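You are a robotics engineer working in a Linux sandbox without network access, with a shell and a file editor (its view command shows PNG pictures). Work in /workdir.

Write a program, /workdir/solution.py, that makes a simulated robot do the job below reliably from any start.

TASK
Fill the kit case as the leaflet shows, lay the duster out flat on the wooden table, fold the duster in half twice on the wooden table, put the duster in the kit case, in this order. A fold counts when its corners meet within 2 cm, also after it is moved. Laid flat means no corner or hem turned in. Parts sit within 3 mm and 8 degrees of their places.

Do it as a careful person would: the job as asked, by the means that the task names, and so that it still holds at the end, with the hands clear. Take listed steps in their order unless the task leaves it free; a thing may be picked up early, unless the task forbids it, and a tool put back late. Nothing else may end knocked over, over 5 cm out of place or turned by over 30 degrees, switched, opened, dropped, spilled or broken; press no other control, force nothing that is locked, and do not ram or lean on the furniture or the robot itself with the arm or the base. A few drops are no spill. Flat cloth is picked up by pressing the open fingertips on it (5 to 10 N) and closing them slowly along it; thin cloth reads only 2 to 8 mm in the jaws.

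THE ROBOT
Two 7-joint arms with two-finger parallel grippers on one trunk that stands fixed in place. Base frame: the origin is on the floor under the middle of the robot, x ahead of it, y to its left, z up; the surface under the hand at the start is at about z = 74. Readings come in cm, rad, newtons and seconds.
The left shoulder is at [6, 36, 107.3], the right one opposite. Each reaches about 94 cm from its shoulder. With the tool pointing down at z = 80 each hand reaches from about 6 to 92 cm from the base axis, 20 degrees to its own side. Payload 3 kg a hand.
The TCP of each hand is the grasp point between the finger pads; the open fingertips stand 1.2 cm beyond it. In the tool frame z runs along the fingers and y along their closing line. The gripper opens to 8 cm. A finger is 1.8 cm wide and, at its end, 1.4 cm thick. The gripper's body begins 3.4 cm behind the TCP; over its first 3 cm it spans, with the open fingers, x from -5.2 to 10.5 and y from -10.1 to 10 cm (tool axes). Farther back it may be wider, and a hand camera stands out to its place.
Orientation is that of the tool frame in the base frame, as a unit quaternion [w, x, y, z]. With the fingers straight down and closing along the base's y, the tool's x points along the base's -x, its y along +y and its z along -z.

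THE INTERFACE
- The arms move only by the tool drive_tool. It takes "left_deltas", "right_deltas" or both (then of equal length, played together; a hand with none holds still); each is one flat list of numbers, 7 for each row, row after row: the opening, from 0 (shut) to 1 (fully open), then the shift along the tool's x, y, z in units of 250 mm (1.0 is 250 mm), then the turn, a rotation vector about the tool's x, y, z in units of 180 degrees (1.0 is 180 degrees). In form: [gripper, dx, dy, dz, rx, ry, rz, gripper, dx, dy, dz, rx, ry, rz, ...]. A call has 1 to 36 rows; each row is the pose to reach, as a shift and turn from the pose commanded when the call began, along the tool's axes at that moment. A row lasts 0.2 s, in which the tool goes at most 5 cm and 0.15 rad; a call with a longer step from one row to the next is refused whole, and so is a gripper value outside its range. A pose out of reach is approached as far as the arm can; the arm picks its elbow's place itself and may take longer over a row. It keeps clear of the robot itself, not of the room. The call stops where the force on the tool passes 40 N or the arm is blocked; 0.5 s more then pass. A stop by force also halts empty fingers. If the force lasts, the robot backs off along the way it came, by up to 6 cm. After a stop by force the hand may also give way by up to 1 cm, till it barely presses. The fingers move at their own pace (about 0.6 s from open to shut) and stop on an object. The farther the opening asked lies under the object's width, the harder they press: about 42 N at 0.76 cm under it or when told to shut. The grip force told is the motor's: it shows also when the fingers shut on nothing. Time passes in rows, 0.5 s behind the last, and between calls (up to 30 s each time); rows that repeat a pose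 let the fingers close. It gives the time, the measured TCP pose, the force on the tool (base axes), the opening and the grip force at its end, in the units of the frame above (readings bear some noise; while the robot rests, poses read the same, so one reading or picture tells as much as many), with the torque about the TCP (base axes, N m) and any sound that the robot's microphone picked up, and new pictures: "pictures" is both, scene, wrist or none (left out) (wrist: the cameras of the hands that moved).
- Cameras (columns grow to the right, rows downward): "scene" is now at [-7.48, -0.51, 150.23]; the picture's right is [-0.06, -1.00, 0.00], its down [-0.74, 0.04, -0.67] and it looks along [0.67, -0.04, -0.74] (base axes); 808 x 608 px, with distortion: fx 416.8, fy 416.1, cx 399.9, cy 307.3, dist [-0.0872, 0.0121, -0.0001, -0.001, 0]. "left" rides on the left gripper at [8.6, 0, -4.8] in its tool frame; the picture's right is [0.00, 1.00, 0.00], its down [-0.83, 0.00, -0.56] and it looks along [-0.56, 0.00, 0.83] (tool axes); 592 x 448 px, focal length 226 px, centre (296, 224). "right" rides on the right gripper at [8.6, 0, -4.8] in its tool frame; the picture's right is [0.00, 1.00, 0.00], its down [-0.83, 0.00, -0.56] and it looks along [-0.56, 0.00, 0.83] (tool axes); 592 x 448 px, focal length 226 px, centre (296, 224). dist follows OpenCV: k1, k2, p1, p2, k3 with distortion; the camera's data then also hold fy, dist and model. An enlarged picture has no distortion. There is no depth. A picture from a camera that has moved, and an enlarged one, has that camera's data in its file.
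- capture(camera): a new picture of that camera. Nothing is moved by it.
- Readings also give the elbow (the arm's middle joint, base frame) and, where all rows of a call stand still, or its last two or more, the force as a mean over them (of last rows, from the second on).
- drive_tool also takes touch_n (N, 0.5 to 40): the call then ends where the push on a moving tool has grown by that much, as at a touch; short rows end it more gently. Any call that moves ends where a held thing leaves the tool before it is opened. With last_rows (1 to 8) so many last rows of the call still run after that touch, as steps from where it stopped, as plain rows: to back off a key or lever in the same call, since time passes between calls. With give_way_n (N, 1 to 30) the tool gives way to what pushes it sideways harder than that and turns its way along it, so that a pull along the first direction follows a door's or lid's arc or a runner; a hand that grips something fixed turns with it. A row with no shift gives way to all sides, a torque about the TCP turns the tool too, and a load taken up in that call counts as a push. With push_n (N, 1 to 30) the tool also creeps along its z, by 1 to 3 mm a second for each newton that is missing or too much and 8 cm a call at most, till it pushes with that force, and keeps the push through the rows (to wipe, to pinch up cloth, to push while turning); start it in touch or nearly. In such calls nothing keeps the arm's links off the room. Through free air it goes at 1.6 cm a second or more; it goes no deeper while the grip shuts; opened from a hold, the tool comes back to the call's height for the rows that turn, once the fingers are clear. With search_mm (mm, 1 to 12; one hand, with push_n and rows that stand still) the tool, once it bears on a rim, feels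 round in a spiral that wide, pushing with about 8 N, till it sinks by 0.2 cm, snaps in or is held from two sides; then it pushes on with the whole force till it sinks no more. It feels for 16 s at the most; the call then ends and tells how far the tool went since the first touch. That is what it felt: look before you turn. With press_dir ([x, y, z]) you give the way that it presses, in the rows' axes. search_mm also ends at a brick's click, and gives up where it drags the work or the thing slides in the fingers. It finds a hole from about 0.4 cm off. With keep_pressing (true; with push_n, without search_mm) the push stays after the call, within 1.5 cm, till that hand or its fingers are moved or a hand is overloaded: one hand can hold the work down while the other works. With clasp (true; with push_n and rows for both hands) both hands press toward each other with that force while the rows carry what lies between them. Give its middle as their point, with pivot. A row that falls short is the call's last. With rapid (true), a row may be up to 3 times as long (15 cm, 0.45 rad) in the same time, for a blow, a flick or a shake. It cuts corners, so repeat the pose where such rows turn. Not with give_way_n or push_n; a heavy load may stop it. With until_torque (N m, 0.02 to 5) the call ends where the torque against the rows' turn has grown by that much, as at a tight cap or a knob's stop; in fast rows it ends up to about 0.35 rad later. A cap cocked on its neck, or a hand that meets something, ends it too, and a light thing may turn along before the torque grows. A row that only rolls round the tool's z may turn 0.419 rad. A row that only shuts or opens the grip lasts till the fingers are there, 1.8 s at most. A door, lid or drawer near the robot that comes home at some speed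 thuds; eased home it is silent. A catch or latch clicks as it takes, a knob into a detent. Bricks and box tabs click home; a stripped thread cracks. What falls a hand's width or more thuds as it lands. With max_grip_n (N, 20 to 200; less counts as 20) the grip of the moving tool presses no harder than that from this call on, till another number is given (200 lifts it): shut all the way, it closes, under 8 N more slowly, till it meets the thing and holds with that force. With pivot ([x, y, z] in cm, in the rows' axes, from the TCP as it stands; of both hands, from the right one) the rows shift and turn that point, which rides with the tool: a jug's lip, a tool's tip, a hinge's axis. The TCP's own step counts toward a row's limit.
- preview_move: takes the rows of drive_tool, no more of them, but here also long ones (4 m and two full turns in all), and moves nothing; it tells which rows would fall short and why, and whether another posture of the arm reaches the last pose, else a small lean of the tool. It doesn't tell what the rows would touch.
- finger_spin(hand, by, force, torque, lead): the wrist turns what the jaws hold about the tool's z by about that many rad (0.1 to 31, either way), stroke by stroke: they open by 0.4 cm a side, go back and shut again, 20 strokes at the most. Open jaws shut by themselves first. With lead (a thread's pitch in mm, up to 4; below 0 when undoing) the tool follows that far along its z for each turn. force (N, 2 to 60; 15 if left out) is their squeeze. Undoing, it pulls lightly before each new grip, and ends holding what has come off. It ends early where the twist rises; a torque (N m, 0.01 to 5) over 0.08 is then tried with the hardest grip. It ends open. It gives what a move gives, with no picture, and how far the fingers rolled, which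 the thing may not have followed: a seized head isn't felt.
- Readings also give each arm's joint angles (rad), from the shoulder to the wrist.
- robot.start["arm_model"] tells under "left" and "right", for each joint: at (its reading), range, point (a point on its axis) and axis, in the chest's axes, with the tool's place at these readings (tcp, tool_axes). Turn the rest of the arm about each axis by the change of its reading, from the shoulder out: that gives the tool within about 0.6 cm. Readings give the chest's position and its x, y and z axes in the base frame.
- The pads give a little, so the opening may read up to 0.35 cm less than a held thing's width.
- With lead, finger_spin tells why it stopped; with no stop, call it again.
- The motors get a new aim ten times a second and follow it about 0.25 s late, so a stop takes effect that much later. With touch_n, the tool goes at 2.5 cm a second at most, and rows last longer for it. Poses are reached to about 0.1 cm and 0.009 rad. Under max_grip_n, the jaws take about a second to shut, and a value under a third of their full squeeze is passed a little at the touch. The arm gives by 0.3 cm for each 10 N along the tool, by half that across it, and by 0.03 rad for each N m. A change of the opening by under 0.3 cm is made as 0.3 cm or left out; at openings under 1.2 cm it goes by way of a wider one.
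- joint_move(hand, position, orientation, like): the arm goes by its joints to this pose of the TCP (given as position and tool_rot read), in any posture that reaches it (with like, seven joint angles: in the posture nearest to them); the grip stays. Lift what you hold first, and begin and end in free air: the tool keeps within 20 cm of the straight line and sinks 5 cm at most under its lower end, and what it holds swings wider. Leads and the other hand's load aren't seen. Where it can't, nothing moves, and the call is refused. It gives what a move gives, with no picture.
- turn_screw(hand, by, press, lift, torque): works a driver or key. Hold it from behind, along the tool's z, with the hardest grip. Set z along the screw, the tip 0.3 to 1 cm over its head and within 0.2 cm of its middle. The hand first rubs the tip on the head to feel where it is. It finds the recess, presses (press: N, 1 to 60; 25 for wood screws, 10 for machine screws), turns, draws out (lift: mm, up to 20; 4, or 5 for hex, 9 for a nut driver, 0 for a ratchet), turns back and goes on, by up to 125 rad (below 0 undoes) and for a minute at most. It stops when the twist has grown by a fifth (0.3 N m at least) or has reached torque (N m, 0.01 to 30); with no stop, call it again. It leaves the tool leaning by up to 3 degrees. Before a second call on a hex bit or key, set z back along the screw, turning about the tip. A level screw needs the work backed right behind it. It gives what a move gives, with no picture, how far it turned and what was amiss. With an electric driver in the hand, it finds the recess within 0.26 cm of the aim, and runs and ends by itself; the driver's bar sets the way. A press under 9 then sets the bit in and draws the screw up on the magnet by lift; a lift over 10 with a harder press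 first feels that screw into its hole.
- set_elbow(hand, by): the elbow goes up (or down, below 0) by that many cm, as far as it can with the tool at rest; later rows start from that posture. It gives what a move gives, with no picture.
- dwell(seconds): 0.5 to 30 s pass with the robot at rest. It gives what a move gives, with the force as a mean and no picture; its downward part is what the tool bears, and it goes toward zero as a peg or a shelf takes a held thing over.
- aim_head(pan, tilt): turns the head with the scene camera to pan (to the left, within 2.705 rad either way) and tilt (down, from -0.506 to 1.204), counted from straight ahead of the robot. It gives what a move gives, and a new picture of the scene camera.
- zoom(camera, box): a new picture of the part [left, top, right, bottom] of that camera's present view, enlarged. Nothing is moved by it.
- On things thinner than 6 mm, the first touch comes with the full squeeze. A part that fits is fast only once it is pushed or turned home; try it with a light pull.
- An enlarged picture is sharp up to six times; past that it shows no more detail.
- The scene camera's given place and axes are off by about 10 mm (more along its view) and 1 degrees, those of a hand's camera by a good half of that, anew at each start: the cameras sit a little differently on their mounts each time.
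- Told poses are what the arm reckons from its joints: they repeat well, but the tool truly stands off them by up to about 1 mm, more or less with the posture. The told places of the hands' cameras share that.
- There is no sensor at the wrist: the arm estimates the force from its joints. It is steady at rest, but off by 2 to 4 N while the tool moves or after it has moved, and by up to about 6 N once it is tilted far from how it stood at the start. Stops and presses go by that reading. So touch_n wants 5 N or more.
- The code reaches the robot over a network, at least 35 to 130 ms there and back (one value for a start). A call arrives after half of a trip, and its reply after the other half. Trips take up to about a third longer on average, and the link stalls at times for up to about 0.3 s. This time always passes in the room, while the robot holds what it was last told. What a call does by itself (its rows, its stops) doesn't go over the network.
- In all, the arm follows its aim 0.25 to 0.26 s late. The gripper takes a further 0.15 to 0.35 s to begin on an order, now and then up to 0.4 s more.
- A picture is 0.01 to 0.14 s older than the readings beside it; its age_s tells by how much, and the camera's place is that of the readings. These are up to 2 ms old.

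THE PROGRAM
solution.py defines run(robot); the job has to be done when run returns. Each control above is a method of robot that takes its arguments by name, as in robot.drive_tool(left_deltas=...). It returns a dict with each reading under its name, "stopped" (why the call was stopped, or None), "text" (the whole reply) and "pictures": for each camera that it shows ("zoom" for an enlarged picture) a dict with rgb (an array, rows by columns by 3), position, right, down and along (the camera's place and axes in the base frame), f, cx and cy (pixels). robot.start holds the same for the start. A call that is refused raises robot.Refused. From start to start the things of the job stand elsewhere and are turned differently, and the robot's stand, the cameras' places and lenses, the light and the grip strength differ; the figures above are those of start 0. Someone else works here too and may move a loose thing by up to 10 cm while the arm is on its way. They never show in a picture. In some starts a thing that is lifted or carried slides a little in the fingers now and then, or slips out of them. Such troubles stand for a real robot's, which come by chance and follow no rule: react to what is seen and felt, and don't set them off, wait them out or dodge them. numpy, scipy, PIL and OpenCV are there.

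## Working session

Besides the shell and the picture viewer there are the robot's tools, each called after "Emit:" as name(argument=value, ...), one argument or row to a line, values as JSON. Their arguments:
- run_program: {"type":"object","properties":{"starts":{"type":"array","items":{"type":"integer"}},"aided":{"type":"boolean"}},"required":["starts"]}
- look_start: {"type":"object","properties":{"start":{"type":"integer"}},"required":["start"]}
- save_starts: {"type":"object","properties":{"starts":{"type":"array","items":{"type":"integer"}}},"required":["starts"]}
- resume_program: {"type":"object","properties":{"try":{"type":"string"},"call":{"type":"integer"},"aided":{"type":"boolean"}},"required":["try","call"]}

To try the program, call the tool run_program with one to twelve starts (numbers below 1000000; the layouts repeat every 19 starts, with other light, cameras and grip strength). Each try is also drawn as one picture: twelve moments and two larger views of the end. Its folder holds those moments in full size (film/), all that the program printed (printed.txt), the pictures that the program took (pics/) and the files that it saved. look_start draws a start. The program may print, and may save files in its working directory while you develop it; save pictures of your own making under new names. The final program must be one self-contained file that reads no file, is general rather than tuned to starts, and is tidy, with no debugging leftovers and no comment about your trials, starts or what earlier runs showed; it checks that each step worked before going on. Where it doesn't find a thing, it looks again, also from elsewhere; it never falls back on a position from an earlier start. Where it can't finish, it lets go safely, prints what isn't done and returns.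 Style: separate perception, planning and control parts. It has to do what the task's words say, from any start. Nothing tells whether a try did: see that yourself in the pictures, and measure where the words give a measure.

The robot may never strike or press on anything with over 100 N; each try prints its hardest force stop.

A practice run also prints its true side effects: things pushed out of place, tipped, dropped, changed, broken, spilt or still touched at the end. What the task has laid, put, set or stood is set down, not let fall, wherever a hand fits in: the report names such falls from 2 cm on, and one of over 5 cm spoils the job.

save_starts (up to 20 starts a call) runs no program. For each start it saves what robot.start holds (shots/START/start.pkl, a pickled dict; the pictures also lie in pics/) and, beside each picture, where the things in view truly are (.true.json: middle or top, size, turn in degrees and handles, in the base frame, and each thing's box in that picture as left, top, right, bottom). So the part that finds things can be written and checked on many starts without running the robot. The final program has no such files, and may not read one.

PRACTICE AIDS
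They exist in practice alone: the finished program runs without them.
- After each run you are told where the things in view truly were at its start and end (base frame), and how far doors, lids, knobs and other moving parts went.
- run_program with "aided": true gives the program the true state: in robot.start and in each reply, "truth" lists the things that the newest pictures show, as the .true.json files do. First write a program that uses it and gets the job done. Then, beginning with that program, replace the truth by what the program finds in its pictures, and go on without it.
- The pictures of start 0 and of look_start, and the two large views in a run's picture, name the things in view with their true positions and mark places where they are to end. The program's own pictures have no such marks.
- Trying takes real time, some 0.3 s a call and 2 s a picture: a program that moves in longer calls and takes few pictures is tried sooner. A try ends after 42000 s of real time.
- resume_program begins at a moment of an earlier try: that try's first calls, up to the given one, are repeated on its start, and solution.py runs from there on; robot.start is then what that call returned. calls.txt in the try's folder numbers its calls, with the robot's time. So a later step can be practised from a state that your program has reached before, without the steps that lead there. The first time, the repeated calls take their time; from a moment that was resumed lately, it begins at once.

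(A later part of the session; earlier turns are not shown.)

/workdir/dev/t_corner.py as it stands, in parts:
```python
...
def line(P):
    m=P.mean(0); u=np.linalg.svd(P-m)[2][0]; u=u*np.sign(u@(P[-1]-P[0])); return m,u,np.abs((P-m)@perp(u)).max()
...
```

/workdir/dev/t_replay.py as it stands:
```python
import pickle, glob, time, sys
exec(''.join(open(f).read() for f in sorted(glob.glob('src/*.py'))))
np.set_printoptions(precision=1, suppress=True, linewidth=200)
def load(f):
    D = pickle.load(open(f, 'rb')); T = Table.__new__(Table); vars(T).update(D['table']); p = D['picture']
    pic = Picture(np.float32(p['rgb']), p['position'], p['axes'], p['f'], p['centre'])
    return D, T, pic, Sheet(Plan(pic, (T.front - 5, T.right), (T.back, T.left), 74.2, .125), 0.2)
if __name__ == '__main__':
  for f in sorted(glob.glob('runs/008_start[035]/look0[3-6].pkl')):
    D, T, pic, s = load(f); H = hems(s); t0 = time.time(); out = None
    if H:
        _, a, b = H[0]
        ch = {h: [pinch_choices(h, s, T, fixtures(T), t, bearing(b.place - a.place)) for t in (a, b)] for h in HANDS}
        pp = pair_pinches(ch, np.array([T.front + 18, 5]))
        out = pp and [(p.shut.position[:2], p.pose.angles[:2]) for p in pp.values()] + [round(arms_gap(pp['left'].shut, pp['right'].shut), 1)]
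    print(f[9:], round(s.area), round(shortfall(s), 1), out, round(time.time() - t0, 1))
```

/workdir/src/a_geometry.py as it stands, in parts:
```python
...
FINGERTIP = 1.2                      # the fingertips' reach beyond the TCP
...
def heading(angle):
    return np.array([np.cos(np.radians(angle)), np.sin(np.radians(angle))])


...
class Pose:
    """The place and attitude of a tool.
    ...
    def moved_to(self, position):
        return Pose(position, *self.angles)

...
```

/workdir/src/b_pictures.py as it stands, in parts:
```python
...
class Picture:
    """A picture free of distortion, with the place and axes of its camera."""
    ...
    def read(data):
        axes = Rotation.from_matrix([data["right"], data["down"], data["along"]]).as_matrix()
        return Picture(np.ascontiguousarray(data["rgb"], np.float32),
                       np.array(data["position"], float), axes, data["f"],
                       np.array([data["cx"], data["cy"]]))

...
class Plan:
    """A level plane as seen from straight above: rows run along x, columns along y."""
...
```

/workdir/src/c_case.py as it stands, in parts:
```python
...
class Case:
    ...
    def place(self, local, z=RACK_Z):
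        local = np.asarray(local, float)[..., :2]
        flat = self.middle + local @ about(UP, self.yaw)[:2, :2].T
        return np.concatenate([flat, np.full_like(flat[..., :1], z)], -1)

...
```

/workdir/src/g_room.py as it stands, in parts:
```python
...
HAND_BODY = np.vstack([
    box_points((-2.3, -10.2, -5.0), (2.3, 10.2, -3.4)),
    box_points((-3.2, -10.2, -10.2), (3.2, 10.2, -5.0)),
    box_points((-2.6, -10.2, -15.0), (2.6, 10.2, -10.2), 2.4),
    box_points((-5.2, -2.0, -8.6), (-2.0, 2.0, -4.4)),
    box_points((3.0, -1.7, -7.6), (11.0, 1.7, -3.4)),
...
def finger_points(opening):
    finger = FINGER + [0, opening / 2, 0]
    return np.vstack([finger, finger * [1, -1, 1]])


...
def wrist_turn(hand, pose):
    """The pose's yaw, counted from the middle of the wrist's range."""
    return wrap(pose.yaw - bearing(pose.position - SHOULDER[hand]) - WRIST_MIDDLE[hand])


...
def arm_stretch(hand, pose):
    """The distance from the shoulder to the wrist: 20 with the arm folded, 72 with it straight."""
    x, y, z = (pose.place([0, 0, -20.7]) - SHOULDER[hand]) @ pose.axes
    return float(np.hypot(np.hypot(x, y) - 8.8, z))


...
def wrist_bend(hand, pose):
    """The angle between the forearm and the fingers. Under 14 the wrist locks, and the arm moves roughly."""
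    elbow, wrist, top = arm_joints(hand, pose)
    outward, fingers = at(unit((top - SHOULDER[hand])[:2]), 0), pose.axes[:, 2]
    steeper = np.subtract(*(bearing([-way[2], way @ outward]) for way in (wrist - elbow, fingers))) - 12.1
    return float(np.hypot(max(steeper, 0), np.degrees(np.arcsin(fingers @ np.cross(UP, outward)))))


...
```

```bash
cd /workdir && cat src/n_kit.py src/i_plan_kit.py
```

```text
class KitWork:
    """Stands the parts in their sockets, in the order of the leaflet's steps."""
    GRIP_FORCE = 25
    FOUND, SURE = 0.4, 0.58          # matches from which a part is looked at closely, and no longer sought

    def __init__(self, place):
        self.place, self.arms, self.eyes, self.table = place, place.arms, place.eyes, place.table
        self.loose, self.seated = {}, []
        self.failed = []             # grasps that didn't bring up their part
        self.grip = None             # the part in the hand and the hand's pose, when it was taken

    def planner(self, kind=None):
        """A planner for the table as it was last seen; the arm keeps clear of all but the part of this kind."""
        planner = KitPlanner(self.table, self.place.case, list(self.loose.values()), self.seated, self.failed)
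        self.arms.obstacles = planner.obstacles(kind)
        return planner

    def empty_sockets(self):
        return [kind.name for kind in KINDS if kind not in self.seated]

    # ---- looking

    def find_parts(self, thorough):
        """Looks from one side after another till the case and the loose parts are found."""
        best = {kind: (None, self.FOUND) for kind in KINDS if kind not in self.seated}
        measured = False
        for picture in self.place.case_views():
            measured = measured or self.place.remeasure_case(picture, self.empty_sockets())
            for kind, lying in itertools.product(best, (False, True)):
                if best[kind][1] < self.SURE or thorough:
                    found = find_part(picture.above_fingers(), kind, self.table, self.place.case, lying)
                    best[kind] = max(best[kind], found, key=lambda pair: pair[1])
            if measured and not thorough and all(match > self.SURE for _, match in best.values()):
                break
        if not measured:
            raise Unfinished("the kit case can't be found again")
        self.loose = {kind: part for kind, (part, _) in best.items() if part}

    def look_closely(self, expected):
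        """The part as an enlarged picture shows it near where it is expected, and its match."""
        return find_near(self.eyes.enlarge("right", self.eyes.look("right"), expected.corners(), 1.5), expected)

    def aim(self, plan):
        """Takes the open hand above the part; returns the plan corrected by a close look, or None."""
        for _ in range(3):
            if not (plan and self.place.hop(climb(self.table, plan.grasp, EXIT)[-1], plan.opening)):
                break
            part, match = self.look_closely(plan.part)
            if match < (self.FOUND if part.tilt < 45 else 0.25):
                break
            self.loose[part.kind] = part
            planner = self.planner(part.kind)
            if planner.allows(plan.corrected(part)):
                return plan.corrected(part)
            plan = planner.transfer(part) if plan.in_socket else planner.best_transfer(
                part, planner.grasps(part), [plan.goal])[1]
        return None

    # ---- taking and letting go

    def follow(self, poses, **options):
        return self.arms.move(*({"right": pose} for pose in poses), **options)

    def held(self):
        """The part in the hand, where it should be now."""
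        part, pose = self.grip
        return part.carried(pose, self.arms.pose("right"))

    def holds(self):
        return self.arms.opening["right"] == 0 and self.arms.width("right") > 1.0

    def withdraw(self):
        return self.follow(climb(self.table, self.arms.pose("right"), EXIT), pace=1.6)

    def take(self, plan):
        """Comes down on the part, grips it and lifts it clear of the others; True if the hand holds it."""
        arms, way = self.arms, climb(self.table, plan.grasp, EXIT)[::-1]
        if self.follow(way, pace=2.0):
            self.follow([plan.grasp], pace=0.5, touch_n=8)
        if dist(arms.pose("right").position, plan.grasp.position) < 1.0:
            arms.jaws(["right"], 0.0, max_grip_n=self.GRIP_FORCE)
            if abs(arms.width("right") - plan.width) < 0.5:
                self.grip = plan.part.gripped(arms.pose("right")), arms.pose("right")
                self.withdraw()
                return self.holds()
            arms.jaws(["right"], plan.opening)
        self.failed.append(plan.grasp)
        self.withdraw()
        return False

    def let_go(self):
        self.arms.jaws(["right"], min(self.arms.width("right") + 0.9, FULL_OPENING))
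        self.grip = None
        self.withdraw()

    # ---- putting down

    def hover(self, goal):
        """Brings the held part above its goal; True if it is still in the hand there."""
        return self.place.hop(self.held().bring(self.arms.pose("right"), goal).shifted(UP * 7.1)) and self.holds()

    def lower(self, goal, floor):
        """Lowers the held part toward its goal, from a little above `floor` on by touch."""
        put = self.held().bring(self.arms.pose("right"), goal)
        self.follow([put.shifted(UP * (floor + 2.2 - goal.foot[2]))], pace=1.5)
        self.follow([put.shifted(UP * -0.6)], pace=0.25, touch_n=6)

    def push(self, force, **options):
        now = self.arms.poses(["right"])
        self.arms.send([now] * 6, [{"right": 0.0}] * 6, push_n=force, press_dir=(-UP @ now["right"].axes).tolist(),
                       **options)

    def insert(self, goal):
        """Puts the held part in its socket, and pushes it home; False if it doesn't go in."""
        planner, empty = self.planner(goal.kind), self.empty_sockets()
        if not self.hover(goal):
            return False
        picture = self.eyes.enlarge("right", self.eyes.look("right"), self.place.case.rack_corners(), 0.8)
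        case = refine_case(picture, self.place.case, empty)
        if not case or dist(case.middle, self.place.case.middle) > 0.8:
            return False
        self.place.case = case
        goal = self.planner(goal.kind).seat(goal.kind, bearing(goal.axes[:, 0]) - planner.case.yaw)
        self.lower(goal, RACK_Z)
        if self.held().foot[2] > RACK_Z - 0.2:
            self.push(8, search_mm=4)
        for force in (12, 30):
            if SOCKET_Z + 0.12 < self.held().foot[2] < RACK_Z - 0.2:
                self.push(force)
        if self.held().foot[2] > RACK_Z - 0.7:
            self.withdraw()
            return False
        self.let_go()
        return self.press_home(goal)

    def press_home(self, part):
        """Feels for the top of a part in its socket, and presses on it if it stands proud; True if it is home."""
        arms = self.arms
        home = Pose(part.place([0, 0, part.kind.height + FINGERTIP]), arms.pose("right").yaw)
        if not self.follow([home.shifted(UP * 3.2)], pace=2.0, opening=0.0):
            return False
        self.follow([home.shifted(UP * -0.5)], pace=0.25, touch_n=6)
        for force in (15, 30):
            if 0.2 < arms.pose("right").position[2] - home.position[2] < 2.0:
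                self.push(force)
        proud = arms.pose("right").position[2] - home.position[2]
        self.withdraw()
        return abs(proud) < 0.3

    def set_down(self, goal):
        """Stands the held part on the table."""
        if self.hover(goal):
            self.lower(goal, TABLE_Z)
            self.let_go()

    def set_aside(self):
        """Stands the held part on a spare spot."""
        planner = self.planner(self.held().kind)
        plan = planner.best_transfer(self.held(), [(0.0, self.arms.pose("right"))], planner.spare_goals(self.held()))[1]
        if plan:
            self.set_down(plan.goal)

    # ---- the whole

    def fit(self, kind):
        """Gets one part into its socket."""
        thorough = False
        for _ in range(8):
            self.planner()
            self.find_parts(thorough)
            part, planner = self.loose.get(kind), self.planner()
            plan = self.aim(planner.transfer(part) or planner.make_way_for(part)) if part else None
            thorough = not plan
            if not (plan and self.take(plan)):
                continue
            if not plan.in_socket:
                self.set_down(plan.goal)
            elif self.insert(plan.goal):
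                self.seated.append(kind)
                del self.loose[kind]
                return
            if self.holds():
                self.set_aside()
            if self.holds():
                break
        raise Unfinished(f"the {kind.name} is not in its socket")

    def run(self):
        self.place.make_room_for("right")
        for kind in KINDS:
            self.fit(kind)


EXIT = 9.5                           # how far a part is lifted, to clear the others


def part_solid(part):
    if part.kind.round and part.tilt < 10:
        return Post(part.foot, part.kind.half[0], part.foot[2] + part.kind.height)
    return Solid.box(part.middle, [*part.kind.half, part.kind.height / 2], part.axes)


def climb(table, pose, up):
    """Poses that lead up from a pose, and away from the wall as far as the window sill needs."""
    poses = []
    for height in np.linspace(0, up, max(int(np.ceil(up / 3.2)), 1) + 1)[1:]:
        _, y, z = pose.shifted(UP * height).place(HAND_BODY).T
        nearest = y[z > SILL_HEIGHTS[0] - 1].min(initial=np.inf)
        poses.append(pose.shifted([0, max(table.right + SILL_DEPTH + 1 - nearest, 0), height]))
    return poses


class Transfer:
    """A plan to take a part with the hand at `grasp`, and to bring it to `goal`."""
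    MARGIN = 1.8                     # how much wider than the part the fingers come down on it

    def __init__(self, part, grasp, goal=None):
        self.part, self.grasp, self.goal = part, grasp, goal
        self.in_socket = goal is not None and goal.tilt < 45 and goal.foot[2] > TRAY_Z + 0.5
        self.width = part.width(grasp.axes[:, 1])
        off_centre = abs(grasp.axes[:, 1] @ np.cross(part.axes[:, 2], np.cross(grasp.position - part.foot,
                                                                               part.axes[:, 2])))
        self.opening = min(self.width + self.MARGIN + 2 * off_centre, FULL_OPENING)

    def corrected(self, part):
        """The same plan for the part where it really is."""
        return Transfer(part, self.part.bring(self.grasp, part), self.goal)


class KitPlanner:
    """Works out how the right hand takes a part and brings it to its socket."""
    PITCHES = (0, -8, -15, -22, -30, -38, 10, 20, 32, 44)
    ROOMY = 1.6                      # more clearance than this is of no further use

    def __init__(self, table, case, loose, seated, failed):
        self.table, self.case, self.loose, self.failed = table, case, loose, failed
        self.parts = loose + [self.seat(kind) for kind in seated]

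    def seat(self, kind, turn=0.0):
        """The part as it stands in its socket."""
        return Part(kind, self.case.socket(kind.name, SOCKET_Z), about(UP, self.case.yaw + turn))

    def seats(self, kind):
        return [self.seat(kind, turn) for turn in range(0, 360, 30 if kind.round else 180)]

    def obstacles(self, kind=None):
        return fixtures(self.table) + case_solids(self.case) + [
            part_solid(part) for part in self.parts if part.kind is not kind]

    def cost(self, obstacles, pose, opening):
        """How awkward it is to come down to a pose; infinite if the hand doesn't fit."""
        if not (reaches("right", pose) and reaches("right", pose.shifted(UP * EXIT))):
            return np.inf
        room = min(clearance(obstacles, pose, opening), self.ROOMY)
        for higher in climb(self.table, pose, EXIT) if room > 0.25 else ():
            _, aside, up = higher.position - pose.position
            room = min(room, clearance(obstacles, higher, opening), 0.9 + up / 4 - aside)
        tried = sum(dist(pose.position, other.position) < 1 and dist(pose.axes, other.axes) < 0.1
                    for other in self.failed)
        return np.inf if room < 0.25 else 3 * (self.ROOMY - room) ** 2 + strain("right", pose) + 4 * tried

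    def allows(self, plan):
        return self.cost(self.obstacles(plan.part.kind), plan.grasp, plan.opening) < np.inf

    def grasp_choices(self, part):
        """For each way of holding a standing part, (cost, pose) of the grasps that give it."""
        kind, yaw = part.kind, bearing(part.axes[:, 0])
        rolls = (0,) if 46 < dist(part.foot[:2], SHOULDER["right"][:2]) < 74 else (0, -9, 9)
        for pitch, height in itertools.product(self.PITCHES, kind.grips):
            site, cost = part.place([0, 0, height]), abs(pitch) / 25 + (height - kind.grips[0]) / 3
            lean = np.radians(pitch)
            if (kind.height - height) * np.cos(lean) + 0.8 * abs(np.sin(lean)) > 3.05:
                continue
            elif kind.round:
                yield [(cost + abs(roll) / 4, Pose(site, turn, pitch, roll))
                       for turn in range(0, 360, 15) for roll in rolls]
            else:
                for (more, skew), flip in itertools.product(((0, 90), (0.5, 0), (2, 72), (2, 108)), (0, 180)):
                    yield [(cost + more, Pose(site, yaw + skew + flip, pitch))]

    def lying_choices(self, part):
        """The same for a part that lies. A hand that leans toward its top can stand it up."""
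        kind, yaw = part.kind, bearing(part.axes[:, 2])
        heights = (kind.height - 1.2, kind.height - 2.4, kind.height / 2)
        for pitch, height, flip in itertools.product((0, -20, 20, 32, 44), heights, (0, 180)):
            site = part.place([0, 0, height])
            aside = np.cross(UP, part.axes[:, 2]) * (FULL_OPENING - Transfer.MARGIN - 2 * kind.half[0]) / 2
            poses = [(abs(skew) / 9 + abs(shift) + abs(roll) / 6,
                      Pose(site + aside * shift, yaw + flip + skew, pitch, roll))
                     for skew, shift, roll in ((0, 0, 0), (-18, 0, 0), (18, 0, 0), (0, -1, 0), (0, 1, 0),
                                               *itertools.product([0], (-1, 1), (-12, 12) if kind.round else ()))]
            yield [(cost + abs(pitch) / 50, max(pose, resting(pose, 5.0, self.case.floor(site) + 0.2),
                                                key=lambda pose: pose.position[2])) for cost, pose in poses]

    def grasps(self, part):
        """(cost, pose) of the best grasp for each way in which the hand can hold the part."""
        obstacles = self.obstacles(part.kind)
        best = (min(((cost + self.cost(obstacles, pose, Transfer(part, pose).opening), pose)
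                     for cost, pose in choices), key=lambda choice: choice[0])
                for choices in (self.lying_choices if part.tilt > 45 else self.grasp_choices)(part))
        return [(cost, pose) for cost, pose in best if cost < np.inf]

    def spare_goals(self, part, lying=False):
        """The part at each free spot beside the case, in the attitudes in which it may be left there."""
        kind = part.kind
        spots = [self.case.place([x, CASE_HALF[1] + y], TABLE_Z) for x, y in ((0, 9), (-7, 9), (0, 15), (-7, 17))]
        spots = [spot for spot in spots
                 if all(dist(spot[:2], other.middle[:2]) > 7 for other in self.loose if other.kind is not kind)]
        if lying:
            turned = [part.turned(about(UP, yaw - bearing(part.axes[:, 2])), part.middle) for yaw in (0, 30)]
            return [goal.shifted(spot + UP * (part.middle[2] - self.case.floor(part.middle)) - goal.middle)
                    for goal in turned for spot in spots[2:]]
        return [goal.shifted(spot - goal.foot) for goal in self.seats(kind) for spot in spots]

    def best_transfer(self, part, grasps, goals):
        """(cost, plan) of the least awkward transfer to one of the goals."""
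        obstacles, best = self.obstacles(part.kind), (np.inf, None)
        for (cost, grasp), goal in itertools.product(sorted(grasps, key=lambda choice: choice[0]), goals):
            if part.gripped(grasp).axes[:, 2] @ -grasp.axes[:, 2] < 0.3 and goal.tilt < 45:
                continue             # the hand would have to lie level
            plan, put = Transfer(part, grasp, goal), part.gripped(grasp).bring(grasp, goal)
            cost += abs(wrist_turn("right", put) - wrist_turn("right", grasp)) / 400
            if cost < best[0]:
                best = min(best, (cost + self.cost(obstacles, put, plan.width + 0.8), plan), key=lambda pair: pair[0])
        return best

    def transfer(self, part):
        """The plan that brings the part to its socket, or else to a spot where it is easier to take."""
        grasps = self.grasps(part)
        cost, plan = self.best_transfer(part, grasps, self.seats(part.kind) if part.tilt < 45 else [])
        other_cost, other = self.best_transfer(part, grasps, self.spare_goals(part) if cost > 5 else [])
        if other_cost + 3 < cost:
            return other
        return plan or self.best_transfer(part, grasps, self.spare_goals(part, True) if part.tilt > 45 else [])[1]

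    def make_way_for(self, part):
        """The plan that takes the nearest neighbour of a part that is hemmed in to a spare spot, or None."""
        neighbours = cheapest((dist(other.middle, part.middle), other) for other in self.loose if other is not part)
        return next(filter(None, (self.best_transfer(other, self.grasps(other), self.spare_goals(other))[1]
                                  for other in neighbours if dist(other.middle, part.middle) < 16)), None)
```

```bash
cd /workdir && cat dev/t_spread.py && cat dev/t_f2.py && cat > dev/t_scoop.py <<'EOF'
import glob
exec(''.join(open(f).read() for f in sorted(glob.glob('/workdir/src/*.py'))))
def sp(front, y, way, under, z, opening):
    t = Pose((0,0,0), way - 90, 0, 38); x = front - 0.35 - 0.9 * abs(heading(way)[1])
    return t.moved_to(np.array([x, y - under, z]) - t.place([0, -opening/2, FINGERTIP]))
for F in (25, 30, 35, 40, 45):
    for Ky in (4, 8, 12, 16):
        out = []
        for way in (-55, -60, -65, -70):
            ps = [(sp(F, Ky, way, u, z, o), o) for u, z, o in ((-3, 80, 8), (-3, 71, 8), (1.4, 71, 8), (2.6, 74.6, 8), (2.6, 75.7, .6))]
            pts = np.vstack([np.vstack([p.place(HAND_BODY), p.place(finger_points(o))]) for p, o in ps]); low = pts[pts[:, 2] < 74.5]
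            out.append(f"{way}: tbl {F - low[:,0].max():.2f} plat {low[:,0].min() - 16.5:4.1f} st {max(arm_stretch('right', p) for p, o in ps):.0f} wt {max(abs(wrist_turn('right', p)) for p, o in ps):.0f} wb {min(wrist_bend('right', p) for p, o in ps):.0f}")
        print(F, Ky, ' | '.join(out))
EOF
python3 dev/t_scoop.py
```

```text
exec(open('dev/t_replay.py').read().split("if __name__")[0])
n=0
for f in sorted(glob.glob(f'runs/{sys.argv[1]}_*/look*.pkl')):
    D,T,pic,s=load(f)
    if not s.found or s.area<450 or D['tag'].startswith('fold'): continue
    P=DusterPlanner(T,Case(*D['case'])); H=sorted(hems(s),key=lambda h:h[0])[:2]; out=[]
    for c,a,b in H:
        p=P.spread(s,a,b,True)
        if p:
            e=p.lay(31)[-1]; out.append(f"{'aw' if p.way>0 else 'to'} lane {p.lane-P.lane:.0f} "+' '.join(f"{e[h].angles.round().astype(int)}b{wrist_bend(h,e[h]):.0f}" for h in HANDS))
        else: out.append('NONE')
    print(f[9:-4].replace('start','').replace('look',''),round(s.area),' | '.join(out))
import sys
sys.argv=['x']
exec(open('dev/t_folds.py').read().split("if __name__")[0])
for i in [0,2,3,5,7,15,17]:
    T, case, _ = scene(i); P = DusterPlanner(T, case)
    c = np.array([T.front + 19.5, P.lane]) + np.array([[1, -1], [1, 1], [-1, 1], [-1, -1]]) * 16.65
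    f1 = P.first_fold(c, 1.0)
    print(i, T.front, P.lane, f1 and f1.centre - [T.front, P.lane], T.leaflet.round(0).tolist())
    if not f1: continue
    for dy in (-2,-1,0,1,2):
        row=[]
        for dx in (-2,-1,0,1,2):
            s=''
            for turn in (-4,0,4):
                cen=f1.centre+[dx,dy]
                f2=P.second_fold(cen+heading(turn)*8.3, cen-heading(turn)*8.3)
                s+='#' if f2 else '.'
            row.append(s)
        print('   ',dy,row)
25 4 -55: tbl 0.35 plat -1.9 st 47 wt 109 wb 49 | -60: tbl 0.35 plat -1.2 st 47 wt 103 wb 51 | -65: tbl 0.35 plat -0.5 st 48 wt 98 wb 52 | -70: tbl 0.19 plat  0.3 st 49 wt 93 wb 53
25 8 -55: tbl 0.35 plat -1.9 st 50 wt 106 wb 53 | -60: tbl 0.35 plat -1.2 st 51 wt 101 wb 55 | -65: tbl 0.35 plat -0.5 st 52 wt 96 wb 56 | -70: tbl 0.19 plat  0.3 st 52 wt 90 wb 57
25 12 -55: tbl 0.35 plat -1.9 st 54 wt 104 wb 57 | -60: tbl 0.35 plat -1.2 st 55 wt 99 wb 59 | -65: tbl 0.35 plat -0.5 st 56 wt 94 wb 60 | -70: tbl 0.19 plat  0.3 st 56 wt 88 wb 62
25 16 -55: tbl 0.35 plat -1.9 st 58 wt 102 wb 61 | -60: tbl 0.35 plat -1.2 st 59 wt 97 wb 63 | -65: tbl 0.35 plat -0.5 st 59 wt 92 wb 65 | -70: tbl 0.19 plat  0.3 st 60 wt 87 wb 66
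30 4 -55: tbl 0.35 plat  3.1 st 48 wt 114 wb 49 | -60: tbl 0.35 plat  3.8 st 49 wt 109 wb 51 | -65: tbl 0.35 plat  4.5 st 49 wt 104 wb 52 | -70: tbl 0.19 plat  5.3 st 50 wt 99 wb 54
30 8 -55: tbl 0.35 plat  3.1 st 52 wt 112 wb 53 | -60: tbl 0.35 plat  3.8 st 52 wt 106 wb 55 | -65: tbl 0.35 plat  4.5 st 53 wt 101 wb 56 | -70: tbl 0.19 plat  5.3 st 54 wt 96 wb 58
30 12 -55: tbl 0.35 plat  3.1 st 55 wt 109 wb 57 | -60: tbl 0.35 plat  3.8 st 56 wt 104 wb 59 | -65: tbl 0.35 plat  4.5 st 57 wt 99 wb 61 | -70: tbl 0.19 plat  5.3 st 57 wt 94 wb 62
30 16 -55: tbl 0.35 plat  3.1 st 59 wt 107 wb 61 | -60: tbl 0.35 plat  3.8 st 60 wt 102 wb 63 | -65: tbl 0.35 plat  4.5 st 61 wt 97 wb 65 | -70: tbl 0.19 plat  5.3 st 61 wt 92 wb 67
35 4 -55: tbl 0.35 plat  8.1 st 50 wt 120 wb 50 | -60: tbl 0.35 plat  8.8 st 50 wt 114 wb 51 | -65: tbl 0.35 plat  9.5 st 51 wt 109 wb 53 | -70: tbl 0.19 plat 10.3 st 52 wt 104 wb 55
35 8 -55: tbl 0.35 plat  8.1 st 53 wt 117 wb 53 | -60: tbl 0.35 plat  8.8 st 54 wt 111 wb 55 | -65: tbl 0.35 plat  9.5 st 55 wt 106 wb 57 | -70: tbl 0.19 plat 10.3 st 55 wt 101 wb 59
35 12 -55: tbl 0.35 plat  8.1 st 57 wt 114 wb 57 | -60: tbl 0.35 plat  8.8 st 58 wt 109 wb 60 | -65: tbl 0.35 plat  9.5 st 58 wt 104 wb 62 | -70: tbl 0.19 plat 10.3 st 59 wt 99 wb 63
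35 16 -55: tbl 0.35 plat  8.1 st 61 wt 112 wb 62 | -60: tbl 0.35 plat  8.8 st 61 wt 107 wb 64 | -65: tbl 0.35 plat  9.5 st 62 wt 101 wb 66 | -70: tbl 0.19 plat 10.3 st 63 wt 96 wb 68
40 4 -55: tbl 0.35 plat 13.1 st 52 wt 124 wb 50 | -60: tbl 0.35 plat 13.8 st 52 wt 119 wb 52 | -65: tbl 0.35 plat 14.5 st 53 wt 114 wb 54 | -70: tbl 0.19 plat 15.3 st 54 wt 109 wb 56
40 8 -55: tbl 0.35 plat 13.1 st 55 wt 121 wb 54 | -60: tbl 0.35 plat 13.8 st 56 wt 116 wb 56 | -65: tbl 0.35 plat 14.5 st 57 wt 111 wb 58 | -70: tbl 0.19 plat 15.3 st 57 wt 106 wb 60
40 12 -55: tbl 0.35 plat 13.1 st 59 wt 118 wb 58 | -60: tbl 0.35 plat 13.8 st 59 wt 113 wb 60 | -65: tbl 0.35 plat 14.5 st 60 wt 108 wb 63 | -70: tbl 0.19 plat 15.3 st 61 wt 103 wb 65
40 16 -55: tbl 0.35 plat 13.1 st 62 wt 116 wb 62 | -60: tbl 0.35 plat 13.8 st 63 wt 111 wb 65 | -65: tbl 0.35 plat 14.5 st 64 wt 106 wb 68 | -70: tbl 0.19 plat 15.3 st 64 wt 101 wb 70
45 4 -55: tbl 0.35 plat 18.1 st 54 wt 128 wb 51 | -60: tbl 0.35 plat 18.8 st 55 wt 123 wb 53 | -65: tbl 0.35 plat 19.5 st 56 wt 118 wb 56 | -70: tbl 0.19 plat 20.3 st 56 wt 113 wb 58
45 8 -55: tbl 0.35 plat 18.1 st 57 wt 125 wb 55 | -60: tbl 0.35 plat 18.8 st 58 wt 120 wb 57 | -65: tbl 0.35 plat 19.5 st 59 wt 115 wb 60 | -70: tbl 0.19 plat 20.3 st 60 wt 110 wb 62
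45 12 -55: tbl 0.35 plat 18.1 st 61 wt 122 wb 59 | -60: tbl 0.35 plat 18.8 st 62 wt 117 wb 62 | -65: tbl 0.35 plat 19.5 st 62 wt 112 wb 64 | -70: tbl 0.19 plat 20.3 st 63 wt 107 wb 67
45 16 -55: tbl 0.35 plat 18.1 st 64 wt 120 wb 64 | -60: tbl 0.35 plat 18.8 st 65 wt 115 wb 67 | -65: tbl 0.35 plat 19.5 st 66 wt 109 wb 69 | -70: tbl 0.19 plat 20.3 st 67 wt 104 wb 72
```

```bash
cd /workdir && ls runs/055_start15 runs/055_start15/pics | head -30; cut -c1-330 runs/055_start15/log.txt | tail -20; python3 - <<'EOF'
import pickle
d=pickle.load(open('/workdir/shots/15/start.pkl','rb'))
print(d.keys()); print({k:(v if k not in('left','right') else '...') for k,v in d['arm_model'].items()})
EOF
```

```text
runs/055_start15:
calls.txt
film
film.png
log.txt
pics
plat0.pkl
plat1.pkl
printed.txt
solution.py

runs/055_start15/pics:
000_left.json
000_left.png
000_right.json
000_right.png
000_scene.json
000_scene.png
005_left.json
005_left.png
007_left.json
007_left.png
P 35 -12 45 60 [ 0.61  0.61 -0.5 ] right hand would fall short: row 1, 2 (row 1: joint 4, 5 at its end (1 is at the shoulder); short by 0.5 cm and 0.052 rad; another posture of the arm reaches the last pose)
P 35 -12 45 80 [ 0.7   0.7  -0.17] right hand would fall short: row 2, 3 (row 2: joint 4, 5 at its end (1 is at the shoulder); short by 3.6 cm and 0.367 rad; no clear posture reaches the last pose from here; it does with the tool turned by [-0.192, 0.192, 0.0] rad about the base axes)
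P 35 -12 20 80 [ 0.93  0.34 -0.17] right hand would fall short: row 2, 3 (row 2: the arm would meet the robot's body; short by 0.6 cm and 0.052 rad; no clear posture reaches the last pose from here; it does with the tool turned by [-0.087, 0.157, -0.175] rad about the base axes)
ROW 35 -12 [(45, 30, 'ok'), (45, 45, 'X'), (45, 60, 'X'), (45, 80, 'X'), (20, 30, 'ok'), (20, 45, 'ok'), (20, 60, 'ok'), (20, 80, 'X')]
P 35 0 45 60 [ 0.61  0.61 -0.5 ] right hand would fall short: row 2 (row 2: joint 5 at its end (1 is at the shoulder); short by 13.5 cm and 0.0 rad; another posture of the arm reaches the last pose)
P 35 0 45 80 [ 0.7   0.7  -0.17] right hand would fall short: row 2, 3 (row 2: joint 5 at its end (1 is at the shoulder); short by 1.1 cm and 0.262 rad; no clear posture reaches the last pose from here; it does with the tool turned by [-0.157, 0.105, -0.175] rad about the base axes)
P 35 0 20 80 [ 0.93  0.34 -0.17] right hand would fall short: row 3 (row 3: the arm would meet the robot's body; short by 2.0 cm and 0.0 rad; no clear posture reaches the last pose from here; it does with the tool turned by [-0.087, 0.157, -0.175] rad about the base axes)
ROW 35 0 [(45, 30, 'ok'), (45, 45, 'ok'), (45, 60, 'X'), (45, 80, 'X'), (20, 30, 'ok'), (20, 45, 'ok'), (20, 60, 'ok'), (20, 80, 'X')]
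P 35 12 45 80 [ 0.7   0.7  -0.17] right hand would fall short: row 3 (row 3: the arm would meet the robot's body; short by 0.9 cm and 0.0 rad; no clear posture reaches the last pose from here; it does with the tool turned by [-0.157, 0.105, -0.175] rad about the base axes)
P 35 12 20 80 [ 0.93  0.34 -0.17] right hand would fall short: row 3 (row 3: the arm would meet the robot's body; short by 2.1 cm and 0.0 rad; no clear posture reaches the last pose from here; it does with the tool turned by [-0.087, 0.157, -0.175] rad about the base axes)
ROW 35 12 [(45, 30, 'ok'), (45, 45, 'ok'), (45, 60, 'ok'), (45, 80, 'X'), (20, 30, 'ok'), (20, 45, 'ok'), (20, 60, 'ok'), (20, 80, 'X')]
P 45 -12 45 60 [ 0.61  0.61 -0.5 ] right hand would fall short: row 2 (row 2: joint 2, 5 at its end (1 is at the shoulder); short by 11.5 cm and 0.017 rad; another posture of the arm reaches the last pose)
P 45 -12 45 80 [ 0.7   0.7  -0.17] right hand would fall short: row 2, 3 (row 2: joint 5, 7 at its end (1 is at the shoulder); short by 3.7 cm and 0.279 rad; another posture of the arm reaches the last pose)
ROW 45 -12 [(45, 30, 'ok'), (45, 45, 'ok'), (45, 60, 'X'), (45, 80, 'X'), (20, 30, 'ok'), (20, 45, 'ok'), (20, 60, 'ok'), (20, 80, 'ok')]
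P 45 0 45 60 [ 0.61  0.61 -0.5 ] right hand would fall short: row 2 (row 2: joint 5 at its end (1 is at the shoulder); short by 14.2 cm and 0.0 rad; no clear posture reaches the last pose from here; it does with the tool turned by [0.192, -0.192, 0.0] rad about the base axes)
P 45 0 45 80 [ 0.7   0.7  -0.17] right hand would fall short: row 2, 3 (row 2: joint 5 at its end (1 is at the shoulder); short by 3.2 cm and 0.314 rad; another posture of the arm reaches the last pose)
ROW 45 0 [(45, 30, 'ok'), (45, 45, 'ok'), (45, 60, 'X'), (45, 80, 'X'), (20, 30, 'ok'), (20, 45, 'ok'), (20, 60, 'ok'), (20, 80, 'ok')]
P 45 12 45 60 [ 0.61  0.61 -0.5 ] right hand would fall short: row 2 (row 2: joint 5 at its end (1 is at the shoulder); short by 7.7 cm and 0.0 rad; no clear posture reaches the last pose from here; it does with the tool turned by [0.192, -0.192, 0.0] rad about the base axes)
P 45 12 45 80 [ 0.7   0.7  -0.17] right hand would fall short: row 2, 3 (row 2: joint 5 at its end (1 is at the shoulder); short by 2.8 cm and 0.209 rad; another posture of the arm reaches the last pose)
ROW 45 12 [(45, 30, 'ok'), (45, 45, 'ok'), (45, 60, 'X'), (45, 80, 'X'), (20, 30, 'ok'), (20, 45, 'ok'), (20, 60, 'ok'), (20, 80, 'ok')]
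dict_keys(['stopped', 'text', 'time', 'left_position', 'left_tool_rot', 'left_ft_force', 'left_ft_torque', 'left_gripper_width', 'left_gripper_force', 'left_joint angles', 'left_elbow', 'right_position', 'right_tool_rot', 'right_ft_force', 'right_ft_torque', 'right_gripper_width', 'right_gripper_force', 'right_joint angles', 'right_elbow', 'chest position', 'chest axes', 'head pan, tilt', 'pictures', 'arm_model'])
{'left': '...', 'right': '...'}
```

```bash
cd /workdir && cat > dev/t_plat.py <<'EOF'
import glob, pickle
exec(''.join(open(f).read() for f in sorted(glob.glob('/workdir/src/*.py'))))
ims=[]
for k in (0,1):
    d=pickle.load(open(f'runs/055_start15/plat{k}.pkl','rb')); print(type(d), list(d)[:8])
    p=Picture.__new__(Picture); vars(p).update(d); p.rgb=np.float32(p.rgb); p.size=p.rgb.shape[1::-1]
    plan=Plan(p,(-10,-10),(45,70),74,.125); im=np.uint8(np.clip(plan.rgb,0,255))[::-1,::-1,::-1].copy()
    for y in range(0,70,10): cv2.putText(im,str(y),(int(im.shape[1]-(y+10)/.125),15),0,.5,(0,0,255),1); cv2.line(im,(int(im.shape[1]-(y+10)/.125),0),(int(im.shape[1]-(y+10)/.125),30),(0,0,255))
    for x in range(0,45,5): cv2.putText(im,str(x),(2,int(im.shape[0]-(x+10)/.125)),0,.5,(0,0,255),1)
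    ims.append(im)
cv2.imwrite('v/a.png',np.hstack(ims))
EOF
python3 dev/t_plat.py; sed -n 1,60p src/b_pictures.py
```

```text
<class 'dict'> ['rgb', 'position', 'axes', 'f', 'centre']


# =====================================================================================
# Perception
# =====================================================================================

class Picture:
    """A picture free of distortion, with the place and axes of its camera."""

    def __init__(self, rgb, position, axes, f, centre):
        self.rgb, self.position, self.axes, self.f, self.centre = rgb, position, axes, f, centre

    @staticmethod
    def read(data):
        axes = Rotation.from_matrix([data["right"], data["down"], data["along"]]).as_matrix()
        return Picture(np.ascontiguousarray(data["rgb"], np.float32),
                       np.array(data["position"], float), axes, data["f"],
                       np.array([data["cx"], data["cy"]]))

    def remounted(self, mount):
        """The same picture from a camera shifted (cm) and turned (rad) along its own axes."""
        return Picture(self.rgb, self.position + mount[:3] @ self.axes,
                       Rotation.from_rotvec(mount[3:6]).as_matrix() @ self.axes,
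                       self.f, self.centre)

    def tinted(self, gains):
        return Picture(self.rgb * np.float32(gains), self.position, self.axes, self.f, self.centre)

    def above_fingers(self):
        """The part of a hand's whole picture that its fingers leave free."""
        return Picture(self.rgb[:int(0.645 * len(self.rgb))], self.position, self.axes, self.f, self.centre)

    def painted(self, things, colour):
        """The picture with convex things, given by points, painted over."""
        rgb = self.rgb.copy()
        for points in things:
            cv2.fillConvexPoly(rgb, cv2.convexHull(np.int32(self.project(points))), colour.tolist())
        return Picture(rgb, self.position, self.axes, self.f, self.centre)

    @property
    def size(self):
        return np.array(self.rgb.shape[1::-1])

    def project(self, points):
        seen = (np.asarray(points, float) - self.position) @ self.axes.T
        return self.f * seen[..., :2] / np.maximum(seen[..., 2:], 1e-2) + self.centre

    def rays(self, pixels):
        flat = (np.asarray(pixels, float) - self.centre) / self.f
        return np.concatenate([flat, np.ones_like(flat[..., :1])], -1) @ self.axes

    def on_level(self, pixels, z):
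        rays = self.rays(pixels)
        return self.position + rays * (z - self.position[2]) / np.minimum(rays[..., 2:], -1e-6)

    def shows(self, pixels, margin=1.0):
        return np.all((pixels > margin) & (pixels < self.size - margin), axis=-1)

    def sample(self, pixels, image=None):
        where = np.float32(pixels - 0.5)Traceback (most recent call last):
  File "/workdir/dev/t_plat.py", line 6, in <module>
    p=Picture.__new__(Picture); vars(p).update(d); p.rgb=np.float32(p.rgb); p.size=p.rgb.shape[1::-1]
                                                                            ^^^^^^
AttributeError: property 'size' of 'Picture' object has no setter
```

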